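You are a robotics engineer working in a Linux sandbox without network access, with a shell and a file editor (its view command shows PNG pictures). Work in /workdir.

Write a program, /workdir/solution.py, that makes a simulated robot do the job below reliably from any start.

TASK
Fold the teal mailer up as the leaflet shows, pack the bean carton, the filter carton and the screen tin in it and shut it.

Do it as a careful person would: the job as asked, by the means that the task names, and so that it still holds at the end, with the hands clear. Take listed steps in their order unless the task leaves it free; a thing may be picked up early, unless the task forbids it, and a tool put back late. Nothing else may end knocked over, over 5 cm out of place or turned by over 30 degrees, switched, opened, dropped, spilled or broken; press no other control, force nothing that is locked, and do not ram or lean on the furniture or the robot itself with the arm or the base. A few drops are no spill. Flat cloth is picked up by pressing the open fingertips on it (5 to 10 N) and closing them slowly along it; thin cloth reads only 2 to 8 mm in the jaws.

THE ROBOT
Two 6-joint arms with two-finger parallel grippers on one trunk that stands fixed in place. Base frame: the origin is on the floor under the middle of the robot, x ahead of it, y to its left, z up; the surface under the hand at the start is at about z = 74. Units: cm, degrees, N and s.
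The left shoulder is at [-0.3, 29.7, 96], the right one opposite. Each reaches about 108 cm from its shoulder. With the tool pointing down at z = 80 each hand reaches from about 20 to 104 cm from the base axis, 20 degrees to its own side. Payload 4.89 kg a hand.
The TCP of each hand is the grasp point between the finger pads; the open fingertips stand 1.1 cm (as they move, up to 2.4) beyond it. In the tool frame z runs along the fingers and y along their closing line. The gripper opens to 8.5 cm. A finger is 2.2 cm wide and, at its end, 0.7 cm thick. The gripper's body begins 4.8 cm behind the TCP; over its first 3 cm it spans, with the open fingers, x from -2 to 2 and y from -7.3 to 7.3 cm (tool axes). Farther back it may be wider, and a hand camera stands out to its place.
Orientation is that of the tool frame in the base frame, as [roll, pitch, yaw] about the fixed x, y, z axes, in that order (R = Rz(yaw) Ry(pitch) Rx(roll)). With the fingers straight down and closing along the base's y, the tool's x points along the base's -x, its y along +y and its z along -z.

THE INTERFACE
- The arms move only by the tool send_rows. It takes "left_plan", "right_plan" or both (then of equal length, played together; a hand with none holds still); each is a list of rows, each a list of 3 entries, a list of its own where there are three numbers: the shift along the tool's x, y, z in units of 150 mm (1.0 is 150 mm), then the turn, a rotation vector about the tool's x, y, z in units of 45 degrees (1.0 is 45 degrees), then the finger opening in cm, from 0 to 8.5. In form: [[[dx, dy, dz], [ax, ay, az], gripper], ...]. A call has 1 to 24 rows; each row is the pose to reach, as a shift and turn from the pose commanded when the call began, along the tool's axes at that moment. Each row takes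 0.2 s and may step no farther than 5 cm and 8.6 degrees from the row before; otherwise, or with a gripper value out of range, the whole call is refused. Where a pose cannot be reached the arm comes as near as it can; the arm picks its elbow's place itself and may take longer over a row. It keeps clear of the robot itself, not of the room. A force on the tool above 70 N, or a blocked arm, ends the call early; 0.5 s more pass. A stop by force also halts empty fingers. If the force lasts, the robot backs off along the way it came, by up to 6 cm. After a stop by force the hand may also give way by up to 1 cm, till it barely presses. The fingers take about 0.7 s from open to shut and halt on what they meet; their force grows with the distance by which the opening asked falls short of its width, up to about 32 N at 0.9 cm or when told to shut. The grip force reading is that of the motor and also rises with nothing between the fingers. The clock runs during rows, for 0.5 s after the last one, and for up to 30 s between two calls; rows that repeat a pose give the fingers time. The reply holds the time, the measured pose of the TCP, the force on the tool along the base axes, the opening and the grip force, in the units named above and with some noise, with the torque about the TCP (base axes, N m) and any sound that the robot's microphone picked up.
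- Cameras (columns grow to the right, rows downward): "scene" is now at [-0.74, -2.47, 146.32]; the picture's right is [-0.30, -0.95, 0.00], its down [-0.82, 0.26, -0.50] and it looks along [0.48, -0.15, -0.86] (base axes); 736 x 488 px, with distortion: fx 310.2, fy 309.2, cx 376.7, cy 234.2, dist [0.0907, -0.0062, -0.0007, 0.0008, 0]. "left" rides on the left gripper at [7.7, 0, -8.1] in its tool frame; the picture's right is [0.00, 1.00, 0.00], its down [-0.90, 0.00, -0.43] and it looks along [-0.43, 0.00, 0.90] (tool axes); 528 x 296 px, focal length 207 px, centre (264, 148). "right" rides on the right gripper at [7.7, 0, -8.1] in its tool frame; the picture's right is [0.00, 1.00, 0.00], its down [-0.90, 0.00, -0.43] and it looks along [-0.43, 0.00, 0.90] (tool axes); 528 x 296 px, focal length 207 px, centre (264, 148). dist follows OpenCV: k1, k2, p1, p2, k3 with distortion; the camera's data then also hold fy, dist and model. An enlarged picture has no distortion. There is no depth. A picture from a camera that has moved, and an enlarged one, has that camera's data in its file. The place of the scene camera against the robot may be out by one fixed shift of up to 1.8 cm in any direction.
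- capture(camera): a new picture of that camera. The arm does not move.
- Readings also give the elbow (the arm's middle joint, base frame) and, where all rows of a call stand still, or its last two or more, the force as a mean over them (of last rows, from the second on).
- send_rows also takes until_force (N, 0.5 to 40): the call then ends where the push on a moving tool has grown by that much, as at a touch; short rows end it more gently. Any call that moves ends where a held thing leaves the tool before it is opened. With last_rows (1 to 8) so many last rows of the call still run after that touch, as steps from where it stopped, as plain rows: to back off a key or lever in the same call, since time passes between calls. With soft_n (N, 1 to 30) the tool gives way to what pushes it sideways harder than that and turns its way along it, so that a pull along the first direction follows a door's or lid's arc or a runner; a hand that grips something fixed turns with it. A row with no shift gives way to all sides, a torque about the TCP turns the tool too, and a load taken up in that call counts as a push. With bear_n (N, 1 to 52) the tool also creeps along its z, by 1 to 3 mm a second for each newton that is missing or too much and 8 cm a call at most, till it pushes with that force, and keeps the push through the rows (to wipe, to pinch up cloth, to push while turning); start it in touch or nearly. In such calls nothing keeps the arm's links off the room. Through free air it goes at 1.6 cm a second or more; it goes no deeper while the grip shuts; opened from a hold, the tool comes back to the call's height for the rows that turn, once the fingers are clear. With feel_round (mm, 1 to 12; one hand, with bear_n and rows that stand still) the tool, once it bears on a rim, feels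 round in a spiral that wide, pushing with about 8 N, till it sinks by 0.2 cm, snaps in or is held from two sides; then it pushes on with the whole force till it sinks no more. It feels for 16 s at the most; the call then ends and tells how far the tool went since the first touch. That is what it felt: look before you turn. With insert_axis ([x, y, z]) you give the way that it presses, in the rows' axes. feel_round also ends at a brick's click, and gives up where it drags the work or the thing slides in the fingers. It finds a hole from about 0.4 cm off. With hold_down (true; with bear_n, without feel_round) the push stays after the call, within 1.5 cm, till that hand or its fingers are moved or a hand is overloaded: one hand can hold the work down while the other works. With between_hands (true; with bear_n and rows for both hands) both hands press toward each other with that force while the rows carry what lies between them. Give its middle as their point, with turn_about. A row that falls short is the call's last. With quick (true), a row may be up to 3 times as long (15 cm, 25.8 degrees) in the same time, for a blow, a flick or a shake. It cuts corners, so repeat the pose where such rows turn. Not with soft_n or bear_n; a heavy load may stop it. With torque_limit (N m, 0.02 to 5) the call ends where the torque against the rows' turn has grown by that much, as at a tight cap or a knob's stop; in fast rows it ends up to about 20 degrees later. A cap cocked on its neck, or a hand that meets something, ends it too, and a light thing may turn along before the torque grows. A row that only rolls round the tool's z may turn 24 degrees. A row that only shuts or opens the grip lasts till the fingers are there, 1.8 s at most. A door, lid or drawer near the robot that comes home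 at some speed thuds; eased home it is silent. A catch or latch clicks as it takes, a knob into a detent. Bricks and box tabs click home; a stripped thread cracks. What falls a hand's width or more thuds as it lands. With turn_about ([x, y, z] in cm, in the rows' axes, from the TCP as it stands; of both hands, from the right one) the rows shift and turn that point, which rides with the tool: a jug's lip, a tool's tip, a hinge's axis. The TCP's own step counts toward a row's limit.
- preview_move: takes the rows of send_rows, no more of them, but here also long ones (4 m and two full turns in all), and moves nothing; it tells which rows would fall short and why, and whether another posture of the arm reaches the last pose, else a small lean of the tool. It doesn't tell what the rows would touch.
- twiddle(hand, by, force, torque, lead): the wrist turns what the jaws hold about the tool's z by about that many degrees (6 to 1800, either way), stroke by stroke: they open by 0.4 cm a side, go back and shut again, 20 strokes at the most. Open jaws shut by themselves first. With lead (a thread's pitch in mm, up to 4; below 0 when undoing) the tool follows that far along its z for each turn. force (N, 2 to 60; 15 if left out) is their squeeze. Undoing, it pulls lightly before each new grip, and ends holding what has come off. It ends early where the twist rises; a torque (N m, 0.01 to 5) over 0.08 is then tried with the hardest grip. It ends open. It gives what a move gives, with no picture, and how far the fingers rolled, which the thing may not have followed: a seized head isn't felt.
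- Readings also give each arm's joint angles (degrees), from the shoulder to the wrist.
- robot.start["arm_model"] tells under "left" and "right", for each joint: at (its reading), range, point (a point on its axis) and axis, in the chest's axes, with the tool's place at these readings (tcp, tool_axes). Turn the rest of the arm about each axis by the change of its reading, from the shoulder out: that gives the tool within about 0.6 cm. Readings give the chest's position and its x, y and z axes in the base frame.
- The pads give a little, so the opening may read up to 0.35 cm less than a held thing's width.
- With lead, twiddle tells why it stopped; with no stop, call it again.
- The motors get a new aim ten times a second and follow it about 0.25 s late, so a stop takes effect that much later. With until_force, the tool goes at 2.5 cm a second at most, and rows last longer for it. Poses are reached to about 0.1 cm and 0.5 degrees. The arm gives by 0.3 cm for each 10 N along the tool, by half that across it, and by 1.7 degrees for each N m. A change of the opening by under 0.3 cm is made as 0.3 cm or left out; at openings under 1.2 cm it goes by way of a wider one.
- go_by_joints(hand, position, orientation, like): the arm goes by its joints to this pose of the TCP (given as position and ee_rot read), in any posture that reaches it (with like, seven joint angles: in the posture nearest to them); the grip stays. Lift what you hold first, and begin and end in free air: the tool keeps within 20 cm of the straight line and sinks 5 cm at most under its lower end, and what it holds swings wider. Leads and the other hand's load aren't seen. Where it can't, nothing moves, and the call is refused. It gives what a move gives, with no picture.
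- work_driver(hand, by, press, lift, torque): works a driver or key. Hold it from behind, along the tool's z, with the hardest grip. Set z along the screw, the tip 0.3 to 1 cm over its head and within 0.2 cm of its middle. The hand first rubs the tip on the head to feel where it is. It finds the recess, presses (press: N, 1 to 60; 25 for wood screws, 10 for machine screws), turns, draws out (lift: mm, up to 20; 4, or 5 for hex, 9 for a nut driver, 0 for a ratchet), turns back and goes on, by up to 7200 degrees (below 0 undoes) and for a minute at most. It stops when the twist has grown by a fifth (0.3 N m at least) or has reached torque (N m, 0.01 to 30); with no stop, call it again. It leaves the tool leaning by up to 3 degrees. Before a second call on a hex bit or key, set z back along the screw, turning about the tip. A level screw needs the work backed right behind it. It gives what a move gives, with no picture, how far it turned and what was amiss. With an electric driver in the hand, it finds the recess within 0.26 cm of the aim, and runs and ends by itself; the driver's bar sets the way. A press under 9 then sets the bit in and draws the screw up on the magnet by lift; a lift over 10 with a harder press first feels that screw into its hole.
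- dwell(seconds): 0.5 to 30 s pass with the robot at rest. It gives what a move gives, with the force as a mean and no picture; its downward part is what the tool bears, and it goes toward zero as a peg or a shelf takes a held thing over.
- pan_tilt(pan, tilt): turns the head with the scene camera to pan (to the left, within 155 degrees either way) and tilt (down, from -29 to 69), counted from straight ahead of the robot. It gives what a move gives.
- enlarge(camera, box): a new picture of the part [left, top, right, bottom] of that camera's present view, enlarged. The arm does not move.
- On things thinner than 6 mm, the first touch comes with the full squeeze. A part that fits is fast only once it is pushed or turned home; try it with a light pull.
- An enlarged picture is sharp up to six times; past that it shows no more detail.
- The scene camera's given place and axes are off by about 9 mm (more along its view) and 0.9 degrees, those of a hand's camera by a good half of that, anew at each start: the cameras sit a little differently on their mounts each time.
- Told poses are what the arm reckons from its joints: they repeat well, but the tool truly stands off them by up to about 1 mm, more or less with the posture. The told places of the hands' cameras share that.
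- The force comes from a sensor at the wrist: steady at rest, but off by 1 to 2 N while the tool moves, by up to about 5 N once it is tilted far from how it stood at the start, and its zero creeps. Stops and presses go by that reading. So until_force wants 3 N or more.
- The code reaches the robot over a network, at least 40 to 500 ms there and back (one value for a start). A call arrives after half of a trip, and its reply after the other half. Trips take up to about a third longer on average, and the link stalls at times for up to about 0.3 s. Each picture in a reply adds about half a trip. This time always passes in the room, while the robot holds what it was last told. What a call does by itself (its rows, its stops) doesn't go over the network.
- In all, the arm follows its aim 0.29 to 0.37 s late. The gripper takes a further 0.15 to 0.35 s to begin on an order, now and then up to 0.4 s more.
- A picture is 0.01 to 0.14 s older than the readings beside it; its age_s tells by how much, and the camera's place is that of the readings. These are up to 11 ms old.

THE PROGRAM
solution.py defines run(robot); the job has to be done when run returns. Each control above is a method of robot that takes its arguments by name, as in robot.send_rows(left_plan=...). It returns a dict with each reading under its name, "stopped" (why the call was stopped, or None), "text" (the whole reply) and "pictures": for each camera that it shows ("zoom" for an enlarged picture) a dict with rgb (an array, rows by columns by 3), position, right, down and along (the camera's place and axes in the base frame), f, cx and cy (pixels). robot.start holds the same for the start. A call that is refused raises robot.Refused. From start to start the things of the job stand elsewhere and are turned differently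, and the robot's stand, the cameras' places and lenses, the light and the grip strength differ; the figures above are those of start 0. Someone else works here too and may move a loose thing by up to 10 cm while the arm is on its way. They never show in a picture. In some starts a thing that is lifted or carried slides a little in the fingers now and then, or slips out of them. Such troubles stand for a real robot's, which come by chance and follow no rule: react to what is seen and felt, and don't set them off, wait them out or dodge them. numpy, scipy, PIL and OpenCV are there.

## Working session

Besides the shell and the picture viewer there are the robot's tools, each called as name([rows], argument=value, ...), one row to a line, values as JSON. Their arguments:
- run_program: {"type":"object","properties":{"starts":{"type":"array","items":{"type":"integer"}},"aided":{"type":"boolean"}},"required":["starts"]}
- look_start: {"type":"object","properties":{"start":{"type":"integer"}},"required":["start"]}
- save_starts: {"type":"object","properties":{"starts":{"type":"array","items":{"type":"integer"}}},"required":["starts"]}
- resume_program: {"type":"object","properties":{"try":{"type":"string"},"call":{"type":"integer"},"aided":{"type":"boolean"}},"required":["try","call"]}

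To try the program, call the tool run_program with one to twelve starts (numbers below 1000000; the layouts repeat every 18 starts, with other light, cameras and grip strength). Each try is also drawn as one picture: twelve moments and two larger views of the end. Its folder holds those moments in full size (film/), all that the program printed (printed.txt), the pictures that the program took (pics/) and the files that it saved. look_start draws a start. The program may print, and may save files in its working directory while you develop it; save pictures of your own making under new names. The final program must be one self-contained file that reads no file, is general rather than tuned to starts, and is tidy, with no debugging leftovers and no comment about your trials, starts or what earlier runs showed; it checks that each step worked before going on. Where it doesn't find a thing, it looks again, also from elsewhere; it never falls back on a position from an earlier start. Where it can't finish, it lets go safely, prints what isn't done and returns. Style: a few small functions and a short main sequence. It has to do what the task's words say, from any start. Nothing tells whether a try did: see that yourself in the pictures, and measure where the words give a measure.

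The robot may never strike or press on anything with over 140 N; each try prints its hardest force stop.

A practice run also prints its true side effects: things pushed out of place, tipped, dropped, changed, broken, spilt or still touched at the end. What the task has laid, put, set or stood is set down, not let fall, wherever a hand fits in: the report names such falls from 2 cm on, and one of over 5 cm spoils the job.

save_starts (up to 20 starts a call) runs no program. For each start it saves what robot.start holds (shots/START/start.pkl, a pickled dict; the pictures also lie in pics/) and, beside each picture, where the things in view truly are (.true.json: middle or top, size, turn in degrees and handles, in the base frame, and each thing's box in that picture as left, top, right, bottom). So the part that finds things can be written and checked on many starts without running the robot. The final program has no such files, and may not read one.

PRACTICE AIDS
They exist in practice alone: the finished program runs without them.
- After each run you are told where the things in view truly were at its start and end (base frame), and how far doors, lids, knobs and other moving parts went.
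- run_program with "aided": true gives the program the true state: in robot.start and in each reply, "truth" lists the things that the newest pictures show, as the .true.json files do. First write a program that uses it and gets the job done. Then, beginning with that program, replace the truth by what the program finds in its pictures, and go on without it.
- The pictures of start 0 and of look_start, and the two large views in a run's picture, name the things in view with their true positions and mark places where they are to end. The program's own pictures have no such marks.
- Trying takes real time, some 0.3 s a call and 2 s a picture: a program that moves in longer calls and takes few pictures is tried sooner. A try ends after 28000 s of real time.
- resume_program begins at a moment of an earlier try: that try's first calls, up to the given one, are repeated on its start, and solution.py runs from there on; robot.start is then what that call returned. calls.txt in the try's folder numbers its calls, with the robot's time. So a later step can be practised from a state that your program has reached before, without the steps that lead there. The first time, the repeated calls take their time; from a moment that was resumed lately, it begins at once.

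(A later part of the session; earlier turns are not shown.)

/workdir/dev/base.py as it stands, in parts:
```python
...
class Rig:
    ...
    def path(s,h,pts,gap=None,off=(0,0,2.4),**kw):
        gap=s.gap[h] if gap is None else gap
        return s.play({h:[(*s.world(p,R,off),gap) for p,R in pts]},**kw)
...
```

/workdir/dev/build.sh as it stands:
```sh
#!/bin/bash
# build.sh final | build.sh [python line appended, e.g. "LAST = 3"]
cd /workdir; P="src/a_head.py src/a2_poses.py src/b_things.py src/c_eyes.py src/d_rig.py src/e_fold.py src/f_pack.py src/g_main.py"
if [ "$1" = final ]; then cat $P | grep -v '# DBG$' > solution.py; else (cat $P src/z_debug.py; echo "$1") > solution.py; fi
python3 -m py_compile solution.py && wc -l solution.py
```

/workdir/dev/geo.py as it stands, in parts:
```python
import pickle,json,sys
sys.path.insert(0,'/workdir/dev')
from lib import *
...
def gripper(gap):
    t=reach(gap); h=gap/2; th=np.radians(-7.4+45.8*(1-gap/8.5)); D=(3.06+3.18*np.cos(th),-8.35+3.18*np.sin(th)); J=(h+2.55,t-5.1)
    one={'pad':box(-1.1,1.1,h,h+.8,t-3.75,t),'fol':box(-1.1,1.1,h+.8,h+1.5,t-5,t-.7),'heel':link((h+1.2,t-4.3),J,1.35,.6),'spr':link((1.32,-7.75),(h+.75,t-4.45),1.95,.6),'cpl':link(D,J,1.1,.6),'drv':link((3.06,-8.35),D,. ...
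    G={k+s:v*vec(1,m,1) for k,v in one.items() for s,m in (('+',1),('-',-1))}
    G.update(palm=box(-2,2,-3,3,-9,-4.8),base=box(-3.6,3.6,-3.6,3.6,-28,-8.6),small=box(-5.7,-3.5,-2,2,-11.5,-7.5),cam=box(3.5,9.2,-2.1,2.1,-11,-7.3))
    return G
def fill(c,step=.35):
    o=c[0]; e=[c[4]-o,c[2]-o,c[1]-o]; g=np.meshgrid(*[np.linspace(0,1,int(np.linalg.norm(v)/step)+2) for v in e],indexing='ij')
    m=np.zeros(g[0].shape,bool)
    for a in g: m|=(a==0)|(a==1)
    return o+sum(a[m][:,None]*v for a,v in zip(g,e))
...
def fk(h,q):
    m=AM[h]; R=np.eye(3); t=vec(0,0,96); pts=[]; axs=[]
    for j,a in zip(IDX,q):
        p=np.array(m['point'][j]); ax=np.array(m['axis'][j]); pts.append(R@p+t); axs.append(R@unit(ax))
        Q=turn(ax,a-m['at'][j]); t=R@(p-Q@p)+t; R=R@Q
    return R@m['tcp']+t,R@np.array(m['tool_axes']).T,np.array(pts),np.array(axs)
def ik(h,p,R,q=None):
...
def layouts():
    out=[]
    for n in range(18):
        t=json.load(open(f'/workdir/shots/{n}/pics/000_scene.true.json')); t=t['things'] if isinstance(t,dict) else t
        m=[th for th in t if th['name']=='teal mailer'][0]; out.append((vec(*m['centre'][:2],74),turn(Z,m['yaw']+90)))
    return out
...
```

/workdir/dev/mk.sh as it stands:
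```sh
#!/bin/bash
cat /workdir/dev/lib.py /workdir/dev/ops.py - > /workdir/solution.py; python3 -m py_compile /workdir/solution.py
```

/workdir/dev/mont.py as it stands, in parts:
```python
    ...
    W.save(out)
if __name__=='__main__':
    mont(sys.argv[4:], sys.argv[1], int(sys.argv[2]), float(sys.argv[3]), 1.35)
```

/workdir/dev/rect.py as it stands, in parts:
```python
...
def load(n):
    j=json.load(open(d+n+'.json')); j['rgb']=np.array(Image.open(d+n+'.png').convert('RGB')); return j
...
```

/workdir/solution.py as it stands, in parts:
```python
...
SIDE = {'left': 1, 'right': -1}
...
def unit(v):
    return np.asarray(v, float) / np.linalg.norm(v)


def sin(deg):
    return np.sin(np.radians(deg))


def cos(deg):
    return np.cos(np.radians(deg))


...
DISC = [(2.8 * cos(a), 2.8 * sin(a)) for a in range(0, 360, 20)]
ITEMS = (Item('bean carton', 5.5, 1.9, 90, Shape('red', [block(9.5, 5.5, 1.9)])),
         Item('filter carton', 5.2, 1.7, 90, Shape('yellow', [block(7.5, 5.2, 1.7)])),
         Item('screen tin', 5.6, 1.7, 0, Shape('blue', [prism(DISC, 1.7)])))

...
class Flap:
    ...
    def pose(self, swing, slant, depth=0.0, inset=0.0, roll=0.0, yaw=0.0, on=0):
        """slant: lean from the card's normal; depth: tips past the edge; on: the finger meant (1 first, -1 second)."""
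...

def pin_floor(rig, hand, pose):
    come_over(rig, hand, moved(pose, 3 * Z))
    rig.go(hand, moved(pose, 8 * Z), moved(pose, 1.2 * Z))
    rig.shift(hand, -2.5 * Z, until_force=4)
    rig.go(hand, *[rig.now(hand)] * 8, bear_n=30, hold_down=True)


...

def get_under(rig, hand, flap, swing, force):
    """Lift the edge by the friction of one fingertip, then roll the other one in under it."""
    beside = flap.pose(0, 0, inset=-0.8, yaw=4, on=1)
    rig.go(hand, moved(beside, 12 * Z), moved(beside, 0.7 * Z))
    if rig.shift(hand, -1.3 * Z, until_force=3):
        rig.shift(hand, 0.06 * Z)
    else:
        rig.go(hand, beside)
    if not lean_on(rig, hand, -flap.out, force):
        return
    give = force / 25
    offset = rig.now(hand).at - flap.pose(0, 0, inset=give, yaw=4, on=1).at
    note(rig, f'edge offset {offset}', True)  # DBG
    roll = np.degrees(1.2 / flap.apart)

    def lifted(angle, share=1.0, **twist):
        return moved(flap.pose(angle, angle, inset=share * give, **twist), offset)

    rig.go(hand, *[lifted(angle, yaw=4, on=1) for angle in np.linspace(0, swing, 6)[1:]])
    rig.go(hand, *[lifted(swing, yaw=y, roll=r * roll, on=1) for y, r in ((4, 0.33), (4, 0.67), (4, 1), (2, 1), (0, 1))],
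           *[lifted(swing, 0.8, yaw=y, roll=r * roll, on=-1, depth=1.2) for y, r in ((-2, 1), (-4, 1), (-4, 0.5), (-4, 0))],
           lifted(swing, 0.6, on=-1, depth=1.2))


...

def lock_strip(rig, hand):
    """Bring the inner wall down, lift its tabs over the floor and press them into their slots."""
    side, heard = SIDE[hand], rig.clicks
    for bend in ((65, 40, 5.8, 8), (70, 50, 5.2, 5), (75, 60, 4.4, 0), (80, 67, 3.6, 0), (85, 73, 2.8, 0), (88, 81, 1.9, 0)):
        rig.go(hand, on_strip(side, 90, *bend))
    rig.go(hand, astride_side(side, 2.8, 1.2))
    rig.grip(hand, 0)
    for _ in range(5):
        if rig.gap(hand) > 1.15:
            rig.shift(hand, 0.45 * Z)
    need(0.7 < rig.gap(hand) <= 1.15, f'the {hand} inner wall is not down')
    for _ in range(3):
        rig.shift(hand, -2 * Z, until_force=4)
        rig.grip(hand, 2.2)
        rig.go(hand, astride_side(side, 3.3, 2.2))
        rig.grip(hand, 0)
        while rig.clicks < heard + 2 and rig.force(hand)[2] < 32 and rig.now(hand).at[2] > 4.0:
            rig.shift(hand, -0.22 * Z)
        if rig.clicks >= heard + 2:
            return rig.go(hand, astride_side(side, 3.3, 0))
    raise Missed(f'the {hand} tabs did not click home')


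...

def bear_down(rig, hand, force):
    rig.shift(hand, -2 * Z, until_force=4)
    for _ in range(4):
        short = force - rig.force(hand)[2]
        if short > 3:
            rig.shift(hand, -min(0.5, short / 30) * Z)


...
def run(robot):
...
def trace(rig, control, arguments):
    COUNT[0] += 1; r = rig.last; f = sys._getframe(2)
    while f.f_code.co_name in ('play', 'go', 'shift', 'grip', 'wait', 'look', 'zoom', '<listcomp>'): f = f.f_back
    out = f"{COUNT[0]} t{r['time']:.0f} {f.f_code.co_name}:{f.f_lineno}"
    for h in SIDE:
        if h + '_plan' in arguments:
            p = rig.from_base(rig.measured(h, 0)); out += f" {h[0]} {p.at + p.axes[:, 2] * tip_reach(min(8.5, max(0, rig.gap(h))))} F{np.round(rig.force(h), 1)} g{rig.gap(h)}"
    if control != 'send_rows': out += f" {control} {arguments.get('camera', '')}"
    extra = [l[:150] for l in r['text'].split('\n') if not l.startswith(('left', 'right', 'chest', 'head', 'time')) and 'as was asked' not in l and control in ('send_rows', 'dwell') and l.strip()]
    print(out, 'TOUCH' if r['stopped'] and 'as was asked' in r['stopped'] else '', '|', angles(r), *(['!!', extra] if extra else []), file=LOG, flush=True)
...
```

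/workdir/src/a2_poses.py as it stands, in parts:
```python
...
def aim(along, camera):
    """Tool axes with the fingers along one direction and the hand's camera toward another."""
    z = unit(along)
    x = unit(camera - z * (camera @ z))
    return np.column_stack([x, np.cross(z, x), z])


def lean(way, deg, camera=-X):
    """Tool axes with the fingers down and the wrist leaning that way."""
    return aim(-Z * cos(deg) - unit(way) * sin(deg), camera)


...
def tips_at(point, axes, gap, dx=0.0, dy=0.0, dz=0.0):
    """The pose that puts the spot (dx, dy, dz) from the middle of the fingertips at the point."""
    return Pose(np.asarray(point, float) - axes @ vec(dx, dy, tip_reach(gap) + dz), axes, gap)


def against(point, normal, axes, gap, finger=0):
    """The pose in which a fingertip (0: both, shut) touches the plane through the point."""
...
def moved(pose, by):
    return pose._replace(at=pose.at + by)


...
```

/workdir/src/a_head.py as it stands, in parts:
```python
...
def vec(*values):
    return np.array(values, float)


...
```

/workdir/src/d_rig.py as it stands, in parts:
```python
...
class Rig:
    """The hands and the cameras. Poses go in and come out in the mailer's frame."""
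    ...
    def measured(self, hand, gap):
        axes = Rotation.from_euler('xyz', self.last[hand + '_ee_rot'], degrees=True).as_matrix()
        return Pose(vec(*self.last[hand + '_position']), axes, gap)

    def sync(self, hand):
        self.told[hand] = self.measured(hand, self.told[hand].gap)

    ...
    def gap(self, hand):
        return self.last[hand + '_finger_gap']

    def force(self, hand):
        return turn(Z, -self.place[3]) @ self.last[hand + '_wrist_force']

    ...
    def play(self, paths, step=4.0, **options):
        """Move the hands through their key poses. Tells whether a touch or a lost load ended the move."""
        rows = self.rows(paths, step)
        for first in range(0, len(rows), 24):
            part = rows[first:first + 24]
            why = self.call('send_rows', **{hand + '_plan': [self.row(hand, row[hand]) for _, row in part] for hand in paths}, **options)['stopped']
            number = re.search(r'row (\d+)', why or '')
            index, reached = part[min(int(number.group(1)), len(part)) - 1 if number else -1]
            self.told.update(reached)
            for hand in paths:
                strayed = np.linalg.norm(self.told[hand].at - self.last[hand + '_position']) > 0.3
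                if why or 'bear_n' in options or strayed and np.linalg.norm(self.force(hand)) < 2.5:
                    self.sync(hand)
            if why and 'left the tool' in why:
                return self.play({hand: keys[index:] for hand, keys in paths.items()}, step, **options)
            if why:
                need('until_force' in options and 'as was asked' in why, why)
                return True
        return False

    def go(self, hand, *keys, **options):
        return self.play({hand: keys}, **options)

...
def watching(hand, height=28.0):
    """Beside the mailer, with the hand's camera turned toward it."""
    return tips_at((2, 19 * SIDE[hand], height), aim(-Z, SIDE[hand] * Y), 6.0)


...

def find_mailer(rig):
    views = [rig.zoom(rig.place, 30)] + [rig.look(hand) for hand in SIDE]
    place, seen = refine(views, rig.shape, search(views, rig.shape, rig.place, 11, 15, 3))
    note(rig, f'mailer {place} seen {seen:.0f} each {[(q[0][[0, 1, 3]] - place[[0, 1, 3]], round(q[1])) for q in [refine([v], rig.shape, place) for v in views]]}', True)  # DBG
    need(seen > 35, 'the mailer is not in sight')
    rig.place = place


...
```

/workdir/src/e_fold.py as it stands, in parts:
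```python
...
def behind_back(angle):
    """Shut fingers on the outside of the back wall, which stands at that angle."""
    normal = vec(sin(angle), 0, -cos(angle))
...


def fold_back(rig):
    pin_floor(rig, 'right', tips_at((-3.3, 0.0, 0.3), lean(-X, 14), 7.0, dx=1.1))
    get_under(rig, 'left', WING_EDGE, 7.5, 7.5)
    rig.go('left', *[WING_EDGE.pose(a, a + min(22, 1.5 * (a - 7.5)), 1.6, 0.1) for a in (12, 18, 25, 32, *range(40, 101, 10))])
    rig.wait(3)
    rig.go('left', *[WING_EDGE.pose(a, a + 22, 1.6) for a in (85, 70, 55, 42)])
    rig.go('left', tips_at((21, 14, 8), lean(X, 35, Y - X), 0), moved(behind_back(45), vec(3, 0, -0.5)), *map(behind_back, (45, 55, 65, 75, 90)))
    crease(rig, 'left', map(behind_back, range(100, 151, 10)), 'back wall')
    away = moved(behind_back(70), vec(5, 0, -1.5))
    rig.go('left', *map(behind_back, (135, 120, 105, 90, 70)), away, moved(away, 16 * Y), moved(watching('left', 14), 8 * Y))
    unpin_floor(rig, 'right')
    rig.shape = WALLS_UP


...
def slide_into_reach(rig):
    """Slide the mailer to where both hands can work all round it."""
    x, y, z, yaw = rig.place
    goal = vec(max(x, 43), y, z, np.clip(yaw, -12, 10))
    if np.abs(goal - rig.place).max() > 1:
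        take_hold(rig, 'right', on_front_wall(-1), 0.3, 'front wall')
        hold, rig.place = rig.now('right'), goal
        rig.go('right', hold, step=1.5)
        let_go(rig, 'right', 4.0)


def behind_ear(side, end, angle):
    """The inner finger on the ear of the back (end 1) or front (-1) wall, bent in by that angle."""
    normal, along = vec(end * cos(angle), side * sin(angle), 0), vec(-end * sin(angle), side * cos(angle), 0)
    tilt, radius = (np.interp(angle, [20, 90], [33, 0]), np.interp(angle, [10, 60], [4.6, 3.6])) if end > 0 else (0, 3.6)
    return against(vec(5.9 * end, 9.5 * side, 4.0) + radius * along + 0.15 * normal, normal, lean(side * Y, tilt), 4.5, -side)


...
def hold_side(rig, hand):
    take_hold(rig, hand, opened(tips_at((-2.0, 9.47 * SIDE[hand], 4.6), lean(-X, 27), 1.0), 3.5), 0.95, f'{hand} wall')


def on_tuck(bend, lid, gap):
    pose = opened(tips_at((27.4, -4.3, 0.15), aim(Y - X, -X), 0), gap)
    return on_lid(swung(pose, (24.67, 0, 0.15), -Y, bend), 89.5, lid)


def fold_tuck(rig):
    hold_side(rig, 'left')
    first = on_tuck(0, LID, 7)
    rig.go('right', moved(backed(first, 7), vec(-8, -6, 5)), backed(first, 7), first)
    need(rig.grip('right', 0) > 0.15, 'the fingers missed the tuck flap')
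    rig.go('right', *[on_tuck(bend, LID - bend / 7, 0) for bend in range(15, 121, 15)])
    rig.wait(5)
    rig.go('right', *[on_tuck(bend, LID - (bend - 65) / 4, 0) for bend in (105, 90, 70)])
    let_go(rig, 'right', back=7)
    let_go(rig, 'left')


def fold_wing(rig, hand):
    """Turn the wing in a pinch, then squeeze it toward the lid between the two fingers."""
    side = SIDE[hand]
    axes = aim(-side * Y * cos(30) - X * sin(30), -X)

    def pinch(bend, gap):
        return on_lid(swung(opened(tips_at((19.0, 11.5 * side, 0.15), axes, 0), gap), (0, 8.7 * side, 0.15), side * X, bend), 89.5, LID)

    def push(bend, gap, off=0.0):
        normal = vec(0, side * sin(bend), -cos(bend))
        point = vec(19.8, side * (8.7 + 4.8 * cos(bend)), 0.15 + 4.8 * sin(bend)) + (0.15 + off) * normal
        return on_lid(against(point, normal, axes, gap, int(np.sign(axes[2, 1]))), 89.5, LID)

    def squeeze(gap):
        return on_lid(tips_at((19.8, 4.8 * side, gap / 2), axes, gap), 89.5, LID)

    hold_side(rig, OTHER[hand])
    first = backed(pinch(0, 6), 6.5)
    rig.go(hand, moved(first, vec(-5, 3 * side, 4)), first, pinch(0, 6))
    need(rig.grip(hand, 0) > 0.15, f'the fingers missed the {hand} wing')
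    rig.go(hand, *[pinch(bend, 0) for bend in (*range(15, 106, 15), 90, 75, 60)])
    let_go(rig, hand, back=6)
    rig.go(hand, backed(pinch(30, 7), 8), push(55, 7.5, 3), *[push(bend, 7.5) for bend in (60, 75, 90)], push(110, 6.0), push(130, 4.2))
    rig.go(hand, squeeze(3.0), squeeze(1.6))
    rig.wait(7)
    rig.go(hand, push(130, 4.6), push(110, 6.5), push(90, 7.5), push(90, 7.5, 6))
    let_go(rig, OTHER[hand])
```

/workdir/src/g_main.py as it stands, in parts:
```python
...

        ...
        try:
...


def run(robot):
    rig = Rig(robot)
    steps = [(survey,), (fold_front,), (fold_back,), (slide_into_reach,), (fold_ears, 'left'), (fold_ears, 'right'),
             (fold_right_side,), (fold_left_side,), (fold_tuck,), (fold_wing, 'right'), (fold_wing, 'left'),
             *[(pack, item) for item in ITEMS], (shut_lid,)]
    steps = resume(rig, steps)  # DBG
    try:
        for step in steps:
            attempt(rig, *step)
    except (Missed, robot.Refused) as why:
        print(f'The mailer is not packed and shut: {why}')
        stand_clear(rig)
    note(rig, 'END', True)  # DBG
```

```bash
cd /workdir; python3 - <<'E'
s=open('src/d_rig.py').read()
s=s.replace('''def find_mailer(rig):
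    views =''','''def find_mailer(rig):
    for hand in SIDE:
        rig.sync(hand)
    views =''')
open('src/d_rig.py','w').write(s)
E
dev/build.sh final
cat > dev/mock.py <<'E'
import sys,pickle,json,numpy as np,importlib.util
sys.path.insert(0,'/workdir/dev')
import geo
from scipy.spatial.transform import Rotation as Rot
np.set_printoptions(precision=1,suppress=True,linewidth=220)
IDX=geo.IDX; AM=geo.AM
def rod(ax,a):
    K=np.array([[0,-ax[2],ax[1]],[ax[2],0,-ax[0]],[-ax[1],ax[0],0]]); return np.eye(3)+np.sin(a)*K+(1-np.cos(a))*K@K
PRE={h:[(np.array(AM[h]['point'][j]),geo.unit(AM[h]['axis'][j]),AM[h]['at'][j]) for j in IDX] for h in AM}
def fk(h,q):
    R=np.eye(3); t=np.array([0,0,96.]); pts=[]; axs=[]
    for (p,ax,at),a in zip(PRE[h],q):
        pts.append(R@p+t); axs.append(R@ax); Q=rod(ax,np.radians(a-at)); t=R@(p-Q@p)+t; R=R@Q
    return R@AM[h]['tcp']+t,R@np.array(AM[h]['tool_axes']).T,np.array(pts),np.array(axs)
def ik(h,p,R,q):
    q=q.copy()
    for _ in range(25):
        c,C,pts,axs=fk(h,q); M=R@C.T; e=np.r_[(p-c)/30,np.array([M[2,1]-M[1,2],M[0,2]-M[2,0],M[1,0]-M[0,1]])/2]; n=np.linalg.norm(e)
        if n<2e-3: break
        J=np.vstack([np.cross(axs,c-pts).T/30,axs.T]); q+=np.degrees(np.linalg.solve(J.T@J+1e-4*np.eye(6),J.T@e*min(1,.2/n)))
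    return q,n<1e-2,pts,axs
def seg(a,b,r): n=int(np.linalg.norm(b-a)/3)+2; return np.c_[np.linspace(a,b,n),np.full(n,r)]
def arm(h,p,R,pts,axs):
    z=R[:,2]; W=p-24.2*z; u=geo.unit(W-pts[4]); v=geo.unit(pts[4]-pts[3]) if np.linalg.norm(pts[4]-pts[3])>1 else axs[3]
    return np.vstack([seg(pts[2],pts[3],5.0),seg(pts[3]-3*v,pts[4],4.6),seg(pts[4]-2.5*u,W,4.4),seg(W-2.5*z,p-11*z,4.4),seg(pts[1],pts[2],6.0)])
def gcloud(p,R,gap):
    g=round(gap*2)/2
    if g not in _g: _g[g]=np.vstack([geo.fill(c,1.2) for n,c in geo.gripper(g).items() if n!='base'])
    return _g[g]@R.T+p
_g={}
def truth(n):
    seen={}
    for m in (n,n+18):
        for c in ('scene','left','right'):
            for th in json.load(open(f'/workdir/shots/{m}/pics/000_{c}.true.json'))['things']: seen[th['name']]=th
    return seen
LEAF={1:81,3:87.5,5:91,6:77.5,8:83,9:81,10:84,11:91,12:82.5,14:83.5}
class Mock:
    class Refused(Exception): pass
    def __init__(s,n,place=None):
        st=pickle.load(open(f'/workdir/shots/{n}/start.pkl','rb')); s.t=truth(n); s.n=n
        m=s.t['teal mailer']; s.place=np.array([*m['centre'][:2],74,m['yaw']+90.]) if place is None else place
        l=s.t.get('mailer leaflet'); s.leaf=l['centre'][0]-9.65 if l else LEAF[n]; s.leafy=l['centre'][1] if l else s.place[1]+3
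        s.q={h:np.array(st[h+'_joint angles'])[IDX] for h in AM}; s.pose={h:fk(h,s.q[h])[:2] for h in AM}; s.gap={h:8.5 for h in AM}
        s.time=0; s.f={h:np.zeros(3) for h in AM}; s.bad={}; s.body={}; s.trail=[]; s.calls=0; s.gone=set()
        g=s.t['brew glass']['centre']; s.obst=[(g[0],g[1],2.6,83.2),(g[0],g[1]-9.2,2.9,84.4),(g[0]-10,g[1],2.9,81.8),(g[0]-20,g[1],3.0,76.5),(g[0]-10,g[1]-9.6,2.8,76),(g[0]-20,g[1]-9.6,2.8,76),(g[0],g[1]+1,3.6,77.4)]
        for h in AM: s.body[h]=arm(h,*fk(h,s.q[h]))
        s.start=s.reply()
    def reply(s,stopped=None):
        r=dict(stopped=stopped,text='heard: click, click' if s.where()[0]=='lock_strip' and s.where()[2]=='c' else '',time=s.time)
        for h in AM: r.update({h+'_position':s.pose[h][0],h+'_ee_rot':Rot.from_matrix(s.pose[h][1]).as_euler('xyz',degrees=True),h+'_finger_gap':s.gap[h],h+'_wrist_force':s.f[h]})
        return r
    def where(s):
        f=sys._getframe(1); names=[]
        while f:
            if f.f_code.co_filename.endswith('solution.py') and f.f_code.co_name not in('call','play','go','shift','grip','wait','run','attempt','<listcomp>'): names.append((f.f_code.co_name,f.f_lineno))
            f=f.f_back
        if not names: return ('','','')
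        return names[0][0],'>'.join(f'{a}:{b}' for a,b in names[::-1][:1]+names[:1][:len(names)>1]),'c' if '0.22' in SRC[names[0][1]-1] else ''
    def flag(s,what,v,w):
        k=(w,what); s.bad[k]=min(s.bad.get(k,99),v)
    def dwell(s,seconds): s.time+=seconds; return s.reply()
    def send_rows(s,left_plan=None,right_plan=None,**o):
        plans={h:p for h,p in (('left',left_plan),('right',right_plan)) if p}; base=dict(s.pose); w=s.where()[1]; s.calls+=1
        n=len(next(iter(plans.values()))); stop=None; name=s.where()[0]
        touch='until_force' in o and name in('pin_floor','get_under','lean_on','bear_down','lock_strip')
        for i in range(n):
            for h,pl in plans.items():
                d,a,g=pl[i]; p,R=base[h]; d=np.array(d)*15*(0.45 if touch else 1); pp,RR=s.pose[h]
                s.pose[h]=(p+R@d,R@Rot.from_rotvec(np.array(a)*45,degrees=True).as_matrix()); s.gap[h]=g; p,R=s.pose[h]
                assert np.linalg.norm(p-pp)<5 and np.degrees(Rot.from_matrix(RR.T@R).magnitude())<8.6 and 0<=g<=8.5,(w,g)
                s.q[h],ok,pts,axs=ik(h,p,R,s.q[h]); rg=np.array([AM[h]['range'][j] for j in IDX]); mar=np.minimum(s.q[h]-rg[:,0],rg[:,1]-s.q[h])
                if not ok: s.flag(h[0]+' IK',0,w)
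                elif mar.min()<4: s.flag(f'{h[0]} j{mar.argmin()}',mar.min(),w)
                rad=np.linalg.norm(pts[4][:2]-pts[0][:2]) ; wr=np.linalg.norm((p-24.2*R[:,2])[:2]-pts[0][:2])
                if abs(np.sin(np.radians(s.q[h][4])))<0.2: s.flag(h[0]+' wrist-sing',0,w)
                A=s.body[h]=arm(h,p,R,pts,axs); G=gcloud(p,R,g); C=np.vstack([A,np.c_[G,0*G[:,0]]])
                u=np.clip(((C[:,0]-s.leaf)*.485+(C[:,2]-74)*.875),0,30.3); dl=np.sqrt((C[:,0]-s.leaf-.485*u)**2+(C[:,2]-74-.875*u)**2+np.maximum(np.abs(C[:,1]-s.leafy)-21,0)**2)-C[:,3]
                if dl.min()<2: s.flag(h[0]+' leaflet',dl.min(),w)
                if (A[:,2]-A[:,3]).min()<77: s.flag(h[0]+' table',(A[:,2]-A[:,3]).min()-74,w)
                ob=s.obst+([] if 'pack' in w or 'shut' in w else [(*s.t[k]['centre'][:2],3.3,75.9) for k in('bean carton','filter carton','screen tin')])
                for j,(x,y,r,top) in enumerate(ob):
                    dd=(np.hypot(np.maximum(np.hypot(C[:,0]-x,C[:,1]-y)-r,0),np.maximum(C[:,2]-top,0))-C[:,3]).min()
                    if dd<(1.0 if j<7 else 0.3): s.flag(f'{h[0]} {"glass" if j<7 else "item"}{j}',dd,w)
                s.trail.append((w,h,p.copy(),R.copy(),g,s.rig.place.copy()))
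            a,b=s.body['left'],s.body['right']; dd=(np.linalg.norm(a[:,None,:3]-b[None,:,:3],axis=-1)-a[:,None,3]-b[None,:,3]).min()
            if dd<2.5: s.flag('arms',dd,w)
            s.time+=0.2
        s.time+=0.8
        for h,pl in plans.items():
            if touch: stop=f'stopped in row {n}: as much as was asked'; s.f[h]=-geo.unit(s.pose[h][0]-base[h][0])*(8 if name=='lean_on' else 20 if name=='bear_down' else 0)
            elif name not in('lean_on','bear_down'): s.f[h]=np.zeros(3)
        return s.reply(stop)
SRC=open('/workdir/solution.py').read().split('\n')
def play(n,place=None):
    spec=importlib.util.spec_from_file_location('sol','/workdir/solution.py'); S=importlib.util.module_from_spec(spec); spec.loader.exec_module(S)
    m=Mock(n,place); S.need=lambda *a:None
    class V:
        def project(s,p): return p,p
        def shows(s,c,p): return np.zeros(3)
    init=S.Rig.__init__
    def ini(r,robot): init(r,robot); m.rig=r
    S.Rig.__init__=ini; S.Rig.look=lambda r,c:V(); S.Rig.zoom=lambda r,*a:V()
    def refine(views,shape,place,**k):
        for it in S.ITEMS:
            if shape is it.shape and place[2]<74.1: return np.array([*m.t[it.name]['centre'][:2],74,m.t[it.name]['yaw']]),99
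        return (m.place if shape is S.BLANK else place).copy(),999
    S.refine=refine; S.search=lambda v,sh,g,*a:g; V.axes=np.eye(3)
    S.run(m); return m
if __name__=='__main__':
    from multiprocessing import Pool
    def one(n):
        m=play(n); return n,m.place,m.rig.place,m.time,m.calls,m.bad
    res=Pool(2).map(one,[int(a) for a in sys.argv[1:]] or range(18)); tab={}
    for n,p,q,t,c,bad in res:
        for k,v in bad.items(): tab.setdefault(k,[]).append(f'{n}({v:.0f})' if 'IK' not in k[1] and 'sing' not in k[1] else str(n))
    print('time',[round(r[3]) for r in res],'calls',res[0][4])
    for k,v in sorted(tab.items(),key=lambda kv:int(kv[0][0].split('>')[0].split(':')[1])): print(*k,':',*v)
E
time python3 dev/mock.py
```

```text
898 solution.py
time [492, 488, 491, 489, 492, 490, 480, 492, 484, 489, 491, 490, 482, 489, 480, 480, 491, 481] calls 235
fold_front:533>get_under:500 arms : 4(-4) 13(2)
fold_front:533>get_under:501 arms : 4(-1)
fold_front:533>get_under:502 arms : 4(-1)
fold_front:533>lean_on:488 arms : 4(0)
fold_front:533>lean_on:489 arms : 4(0)
fold_front:533>lean_on:492 arms : 4(0)
fold_front:533>get_under:514 arms : 4(-0)
fold_front:533>get_under:515 arms : 4(-0)
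fold_front:534 arms : 4(-7) 13(-1)
fold_front:535>crease:523 arms : 4(-3)
fold_front:536 arms : 4(-6) 13(-0)
fold_front:537>unpin_floor:479 arms : 4(-5) 13(0)
fold_front:537>unpin_floor:481 arms : 4(-4) 13(1)
fold_back:548>come_over:434 arms : 4(-1)
fold_back:553 arms : 4(1)
fold_back:553 l leaflet : 6(1) 12(0) 15(1)
fold_back:556 arms : 4(-1)
fold_back:556 l leaflet : 4(-1) 6(-2) 12(1) 15(-1)
fold_ears:590 r item9 : 7(0) 11(0)
fold_ears:590 r item8 : 17(0)
fold_right_side:674>raise_strip:634 r j2 : 0(4)
fold_tuck:710>take_hold:441 l j2 : 2(4) 4(0) 7(2) 13(0) 16(-3)
fold_tuck:710>take_hold:442 l j2 : 4(1) 7(2) 13(1) 16(-3)
fold_tuck:714 r glass2 : 3(1) 7(0)
fold_tuck:718>let_go:398 l j2 : 2(4) 4(0) 7(2) 13(0) 16(-3)
fold_tuck:718>let_go:397 l j2 : 4(1) 7(2) 13(1) 16(-3)
fold_wing:737>take_hold:441 l j2 : 2(4) 4(0) 7(2) 13(0) 16(-3)
fold_wing:737>come_over:434 l j2 : 4(2) 7(3) 13(2) 16(-0)
fold_wing:737>take_hold:442 l j2 : 4(1) 7(2) 13(1) 16(-3)
fold_wing:741 arms : 4(-0) 13(0)
fold_wing:747>let_go:398 l j2 : 2(4) 4(0) 7(2) 13(0) 16(-3)
fold_wing:747>let_go:397 l j2 : 4(1) 7(2) 13(1) 16(-3)
pack:811>pick_up:788 r glass2 : 9(1) 12(0)
pack:811>pick_up:789 r glass2 : 9(1) 12(0)
pack:811>pick_up:790 r glass2 : 9(1) 12(0)
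pack:813 r glass2 : 12(0)
real	0m24.802s
user	0m47.522s
sys	0m0.310s
```

```bash
cd /workdir; python3 - <<'E'
s=open('dev/mock.py').read()
s=s.replace("def seg(a,b,r): n=int(np.linalg.norm(b-a)/3)+2; return np.c_[np.linspace(a,b,n),np.full(n,r)]","def seg(a,b,r): n=int(np.linalg.norm(b-a)/3)+2; return np.c_[np.linspace(a,b,n),np.full(n,r)]\nNAME={5.0:'fore',4.6:'w1',4.41:'w2',4.4:'w3',6.0:'upper'}")
s=s.replace("seg(pts[4]-2.5*u,W,4.4)","seg(pts[4]-2.5*u,W,4.41)")
s=s.replace("dd=(np.linalg.norm(a[:,None,:3]-b[None,:,:3],axis=-1)-a[:,None,3]-b[None,:,3]).min()\n            if dd<2.5: s.flag('arms',dd,w)","dd=(np.linalg.norm(a[:,None,:3]-b[None,:,:3],axis=-1)-a[:,None,3]-b[None,:,3]); ia,ib=np.unravel_index(dd.argmin(),dd.shape)\n            if dd.min()<2.5: s.flag(f'arms {NAME[a[ia,3]]}-{NAME[b[ib,3]]}',dd.min(),w)")
s=s.replace("(1.0 if j<7 else 0.3)","(2.5 if j<7 else 0.3)")
s=s.replace("def shows(s,c,p): return np.zeros(3)","def shows(s,c,p): return np.zeros(len(p))")
open('dev/mock.py','w').write(s)

s=open('src/e_fold.py').read()
s=s.replace("moved(behind_back(45), vec(3, 0, -0.5)), *map","moved(behind_back(45), vec(1, 0, -0.5)), *map")
s=s.replace("""    away = moved(behind_back(70), vec(5, 0, -1.5))
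    rig.go('left', *map(behind_back, (135, 120, 105, 90, 70)), away, moved(away, 16 * Y), moved(watching('left', 14), 8 * Y))
""","""    rig.go('left', *map(behind_back, (135, 120, 105, 90, 70)), moved(behind_back(70), vec(2, 0, -2.5)),
           tips_at((11, 13, 3), lean(X + Y, 52, Y), 0), tips_at((11, 22, 8), lean(Y, 20, Y), 0), moved(watching('left', 20), 5 * Y))
""")
s=s.replace("""    tilt, radius = (np.interp(angle, [20, 90], [33, 0]), np.interp(angle, [10, 60], [4.6, 3.6])) if end > 0 else (0, 3.6)
    return against(vec(5.9 * end, 9.5 * side, 4.0) + radius""","""    tilt, radius, height = 0, 3.6, 4.0
    if end > 0:
        tilt, radius, height = np.interp(angle, [20, 90], [33, 0]), np.interp(angle, [10, 60], [4.6, 3.6]), np.interp(angle, [0, 45], [5.0, 4.0])
    return against(vec(5.9 * end, 9.5 * side, height) + radius""")
s=s.replace("lean(-X, 27), 1.0), 3.5)","lean(-X, 15), 1.0), 3.5)")
s=s.replace("goal = vec(max(x, 43), y, z, np.clip(yaw, -12, 10))","goal = vec(max(x, np.interp(y, [18, 28], [43, 45])), y, z, np.clip(yaw, -12, 10))")
s=s.replace("tips_at((27.4, -4.3, 0.15), aim(Y - X, -X), 0)","tips_at((27.4, 4.3, 0.15), aim(-X - Y, -X), 0)")
a=s.index("def fold_tuck"); b=s.index("def fold_wing")
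t=s[a:b].replace("'left'","'LL'").replace("'right'","'left'").replace("'LL'","'right'").replace("vec(-8, -6, 5)","vec(-8, 6, 5)")
s=s[:a]+t+s[b:]
open('src/e_fold.py','w').write(s)
s=open('src/g_main.py').read()
s=s.replace("(fold_wing, 'right'), (fold_wing, 'left')","(fold_wing, 'left'), (fold_wing, 'right')")
open('src/g_main.py','w').write(s)
E
dev/build.sh final; python3 dev/mock.py
```

```text
900 solution.py
time [491, 488, 491, 489, 491, 490, 481, 491, 484, 489, 491, 491, 481, 488, 480, 480, 491, 480] calls 235
fold_front:533>get_under:500 arms upper-w2 : 4(1)
fold_front:533>get_under:500 arms upper-w3 : 4(-4) 13(2)
fold_front:533>get_under:501 arms upper-w3 : 4(-1)
fold_front:533>get_under:502 arms upper-w3 : 4(-1)
fold_front:533>lean_on:488 arms upper-w3 : 4(0)
fold_front:533>lean_on:489 arms upper-w3 : 4(0)
fold_front:533>lean_on:492 arms upper-w3 : 4(0)
fold_front:533>get_under:514 arms upper-w3 : 4(-0)
fold_front:533>get_under:515 arms upper-w3 : 4(-0)
fold_front:534 arms upper-w3 : 4(-7) 13(-1)
fold_front:535>crease:523 arms upper-w3 : 4(-3)
fold_front:536 arms upper-w3 : 4(-6) 13(-0)
fold_front:537>unpin_floor:479 arms upper-w3 : 4(-5) 13(0)
fold_front:537>unpin_floor:481 arms upper-w3 : 4(-4) 13(1)
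fold_back:548>come_over:434 arms upper-w3 : 4(-1)
fold_back:553 arms upper-w3 : 4(1)
fold_back:553 l leaflet : 12(2)
fold_back:555 arms upper-w3 : 4(0)
fold_back:555 arms upper-w2 : 4(2)
fold_ears:592 r item9 : 7(0)
fold_ears:592 r item8 : 17(0)
fold_right_side:676>raise_strip:636 r j2 : 0(4)
fold_right_side:679 l leaflet : 4(1)
fold_tuck:716 l j5 : 4(-5) 13(4)
fold_tuck:718 l j5 : 4(-2)
fold_wing:743 arms w2-w3 : 4(1) 13(2)
pack:813>pick_up:791 r glass6 : 0(2) 12(2) 14(2)
pack:813>pick_up:792 r glass6 : 0(2) 12(2)
pack:813>pick_up:790 r glass2 : 1(2) 6(2) 9(1) 12(0)
pack:813>pick_up:791 r glass2 : 1(2) 6(2) 7(2) 9(1) 12(0)
pack:813>pick_up:792 r glass2 : 1(2) 7(2) 9(1) 12(0)
pack:813>pick_up:790 r glass6 : 12(2)
pack:813>pick_up:784 r glass2 : 12(2)
pack:815 r glass2 : 9(1) 12(0)
```

```bash
cd /workdir; ls; ls src dev; wc -l src/*; cat dev/build.sh
```

```text
__pycache__
dev
pics
runs
shots
solution.py
src
start0
dev:
base.py
build.sh
geo.py
lib.py
lib_v1.py
mk.sh
mock.py
mont.py
ops.py
ops_planC.py
ops_v1.py
out.sh
rect.py

src:
a2_poses.py
a_head.py
b_things.py
c_eyes.py
d_rig.py
e_fold.py
f_pack.py
g_main.py
z_debug.py
   55 src/a2_poses.py
   67 src/a_head.py
   35 src/b_things.py
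  113 src/c_eyes.py
  177 src/d_rig.py
  308 src/e_fold.py
  126 src/f_pack.py
   29 src/g_main.py
   33 src/z_debug.py
  943 total
#!/bin/bash
# build.sh final | build.sh [python line appended, e.g. "LAST = 3"]
cd /workdir; P="src/a_head.py src/a2_poses.py src/b_things.py src/c_eyes.py src/d_rig.py src/e_fold.py src/f_pack.py src/g_main.py"
if [ "$1" = final ]; then cat $P | grep -v '# DBG$' > solution.py; else (cat $P src/z_debug.py; echo "$1") > solution.py; fi
python3 -m py_compile solution.py && wc -l solution.py
```

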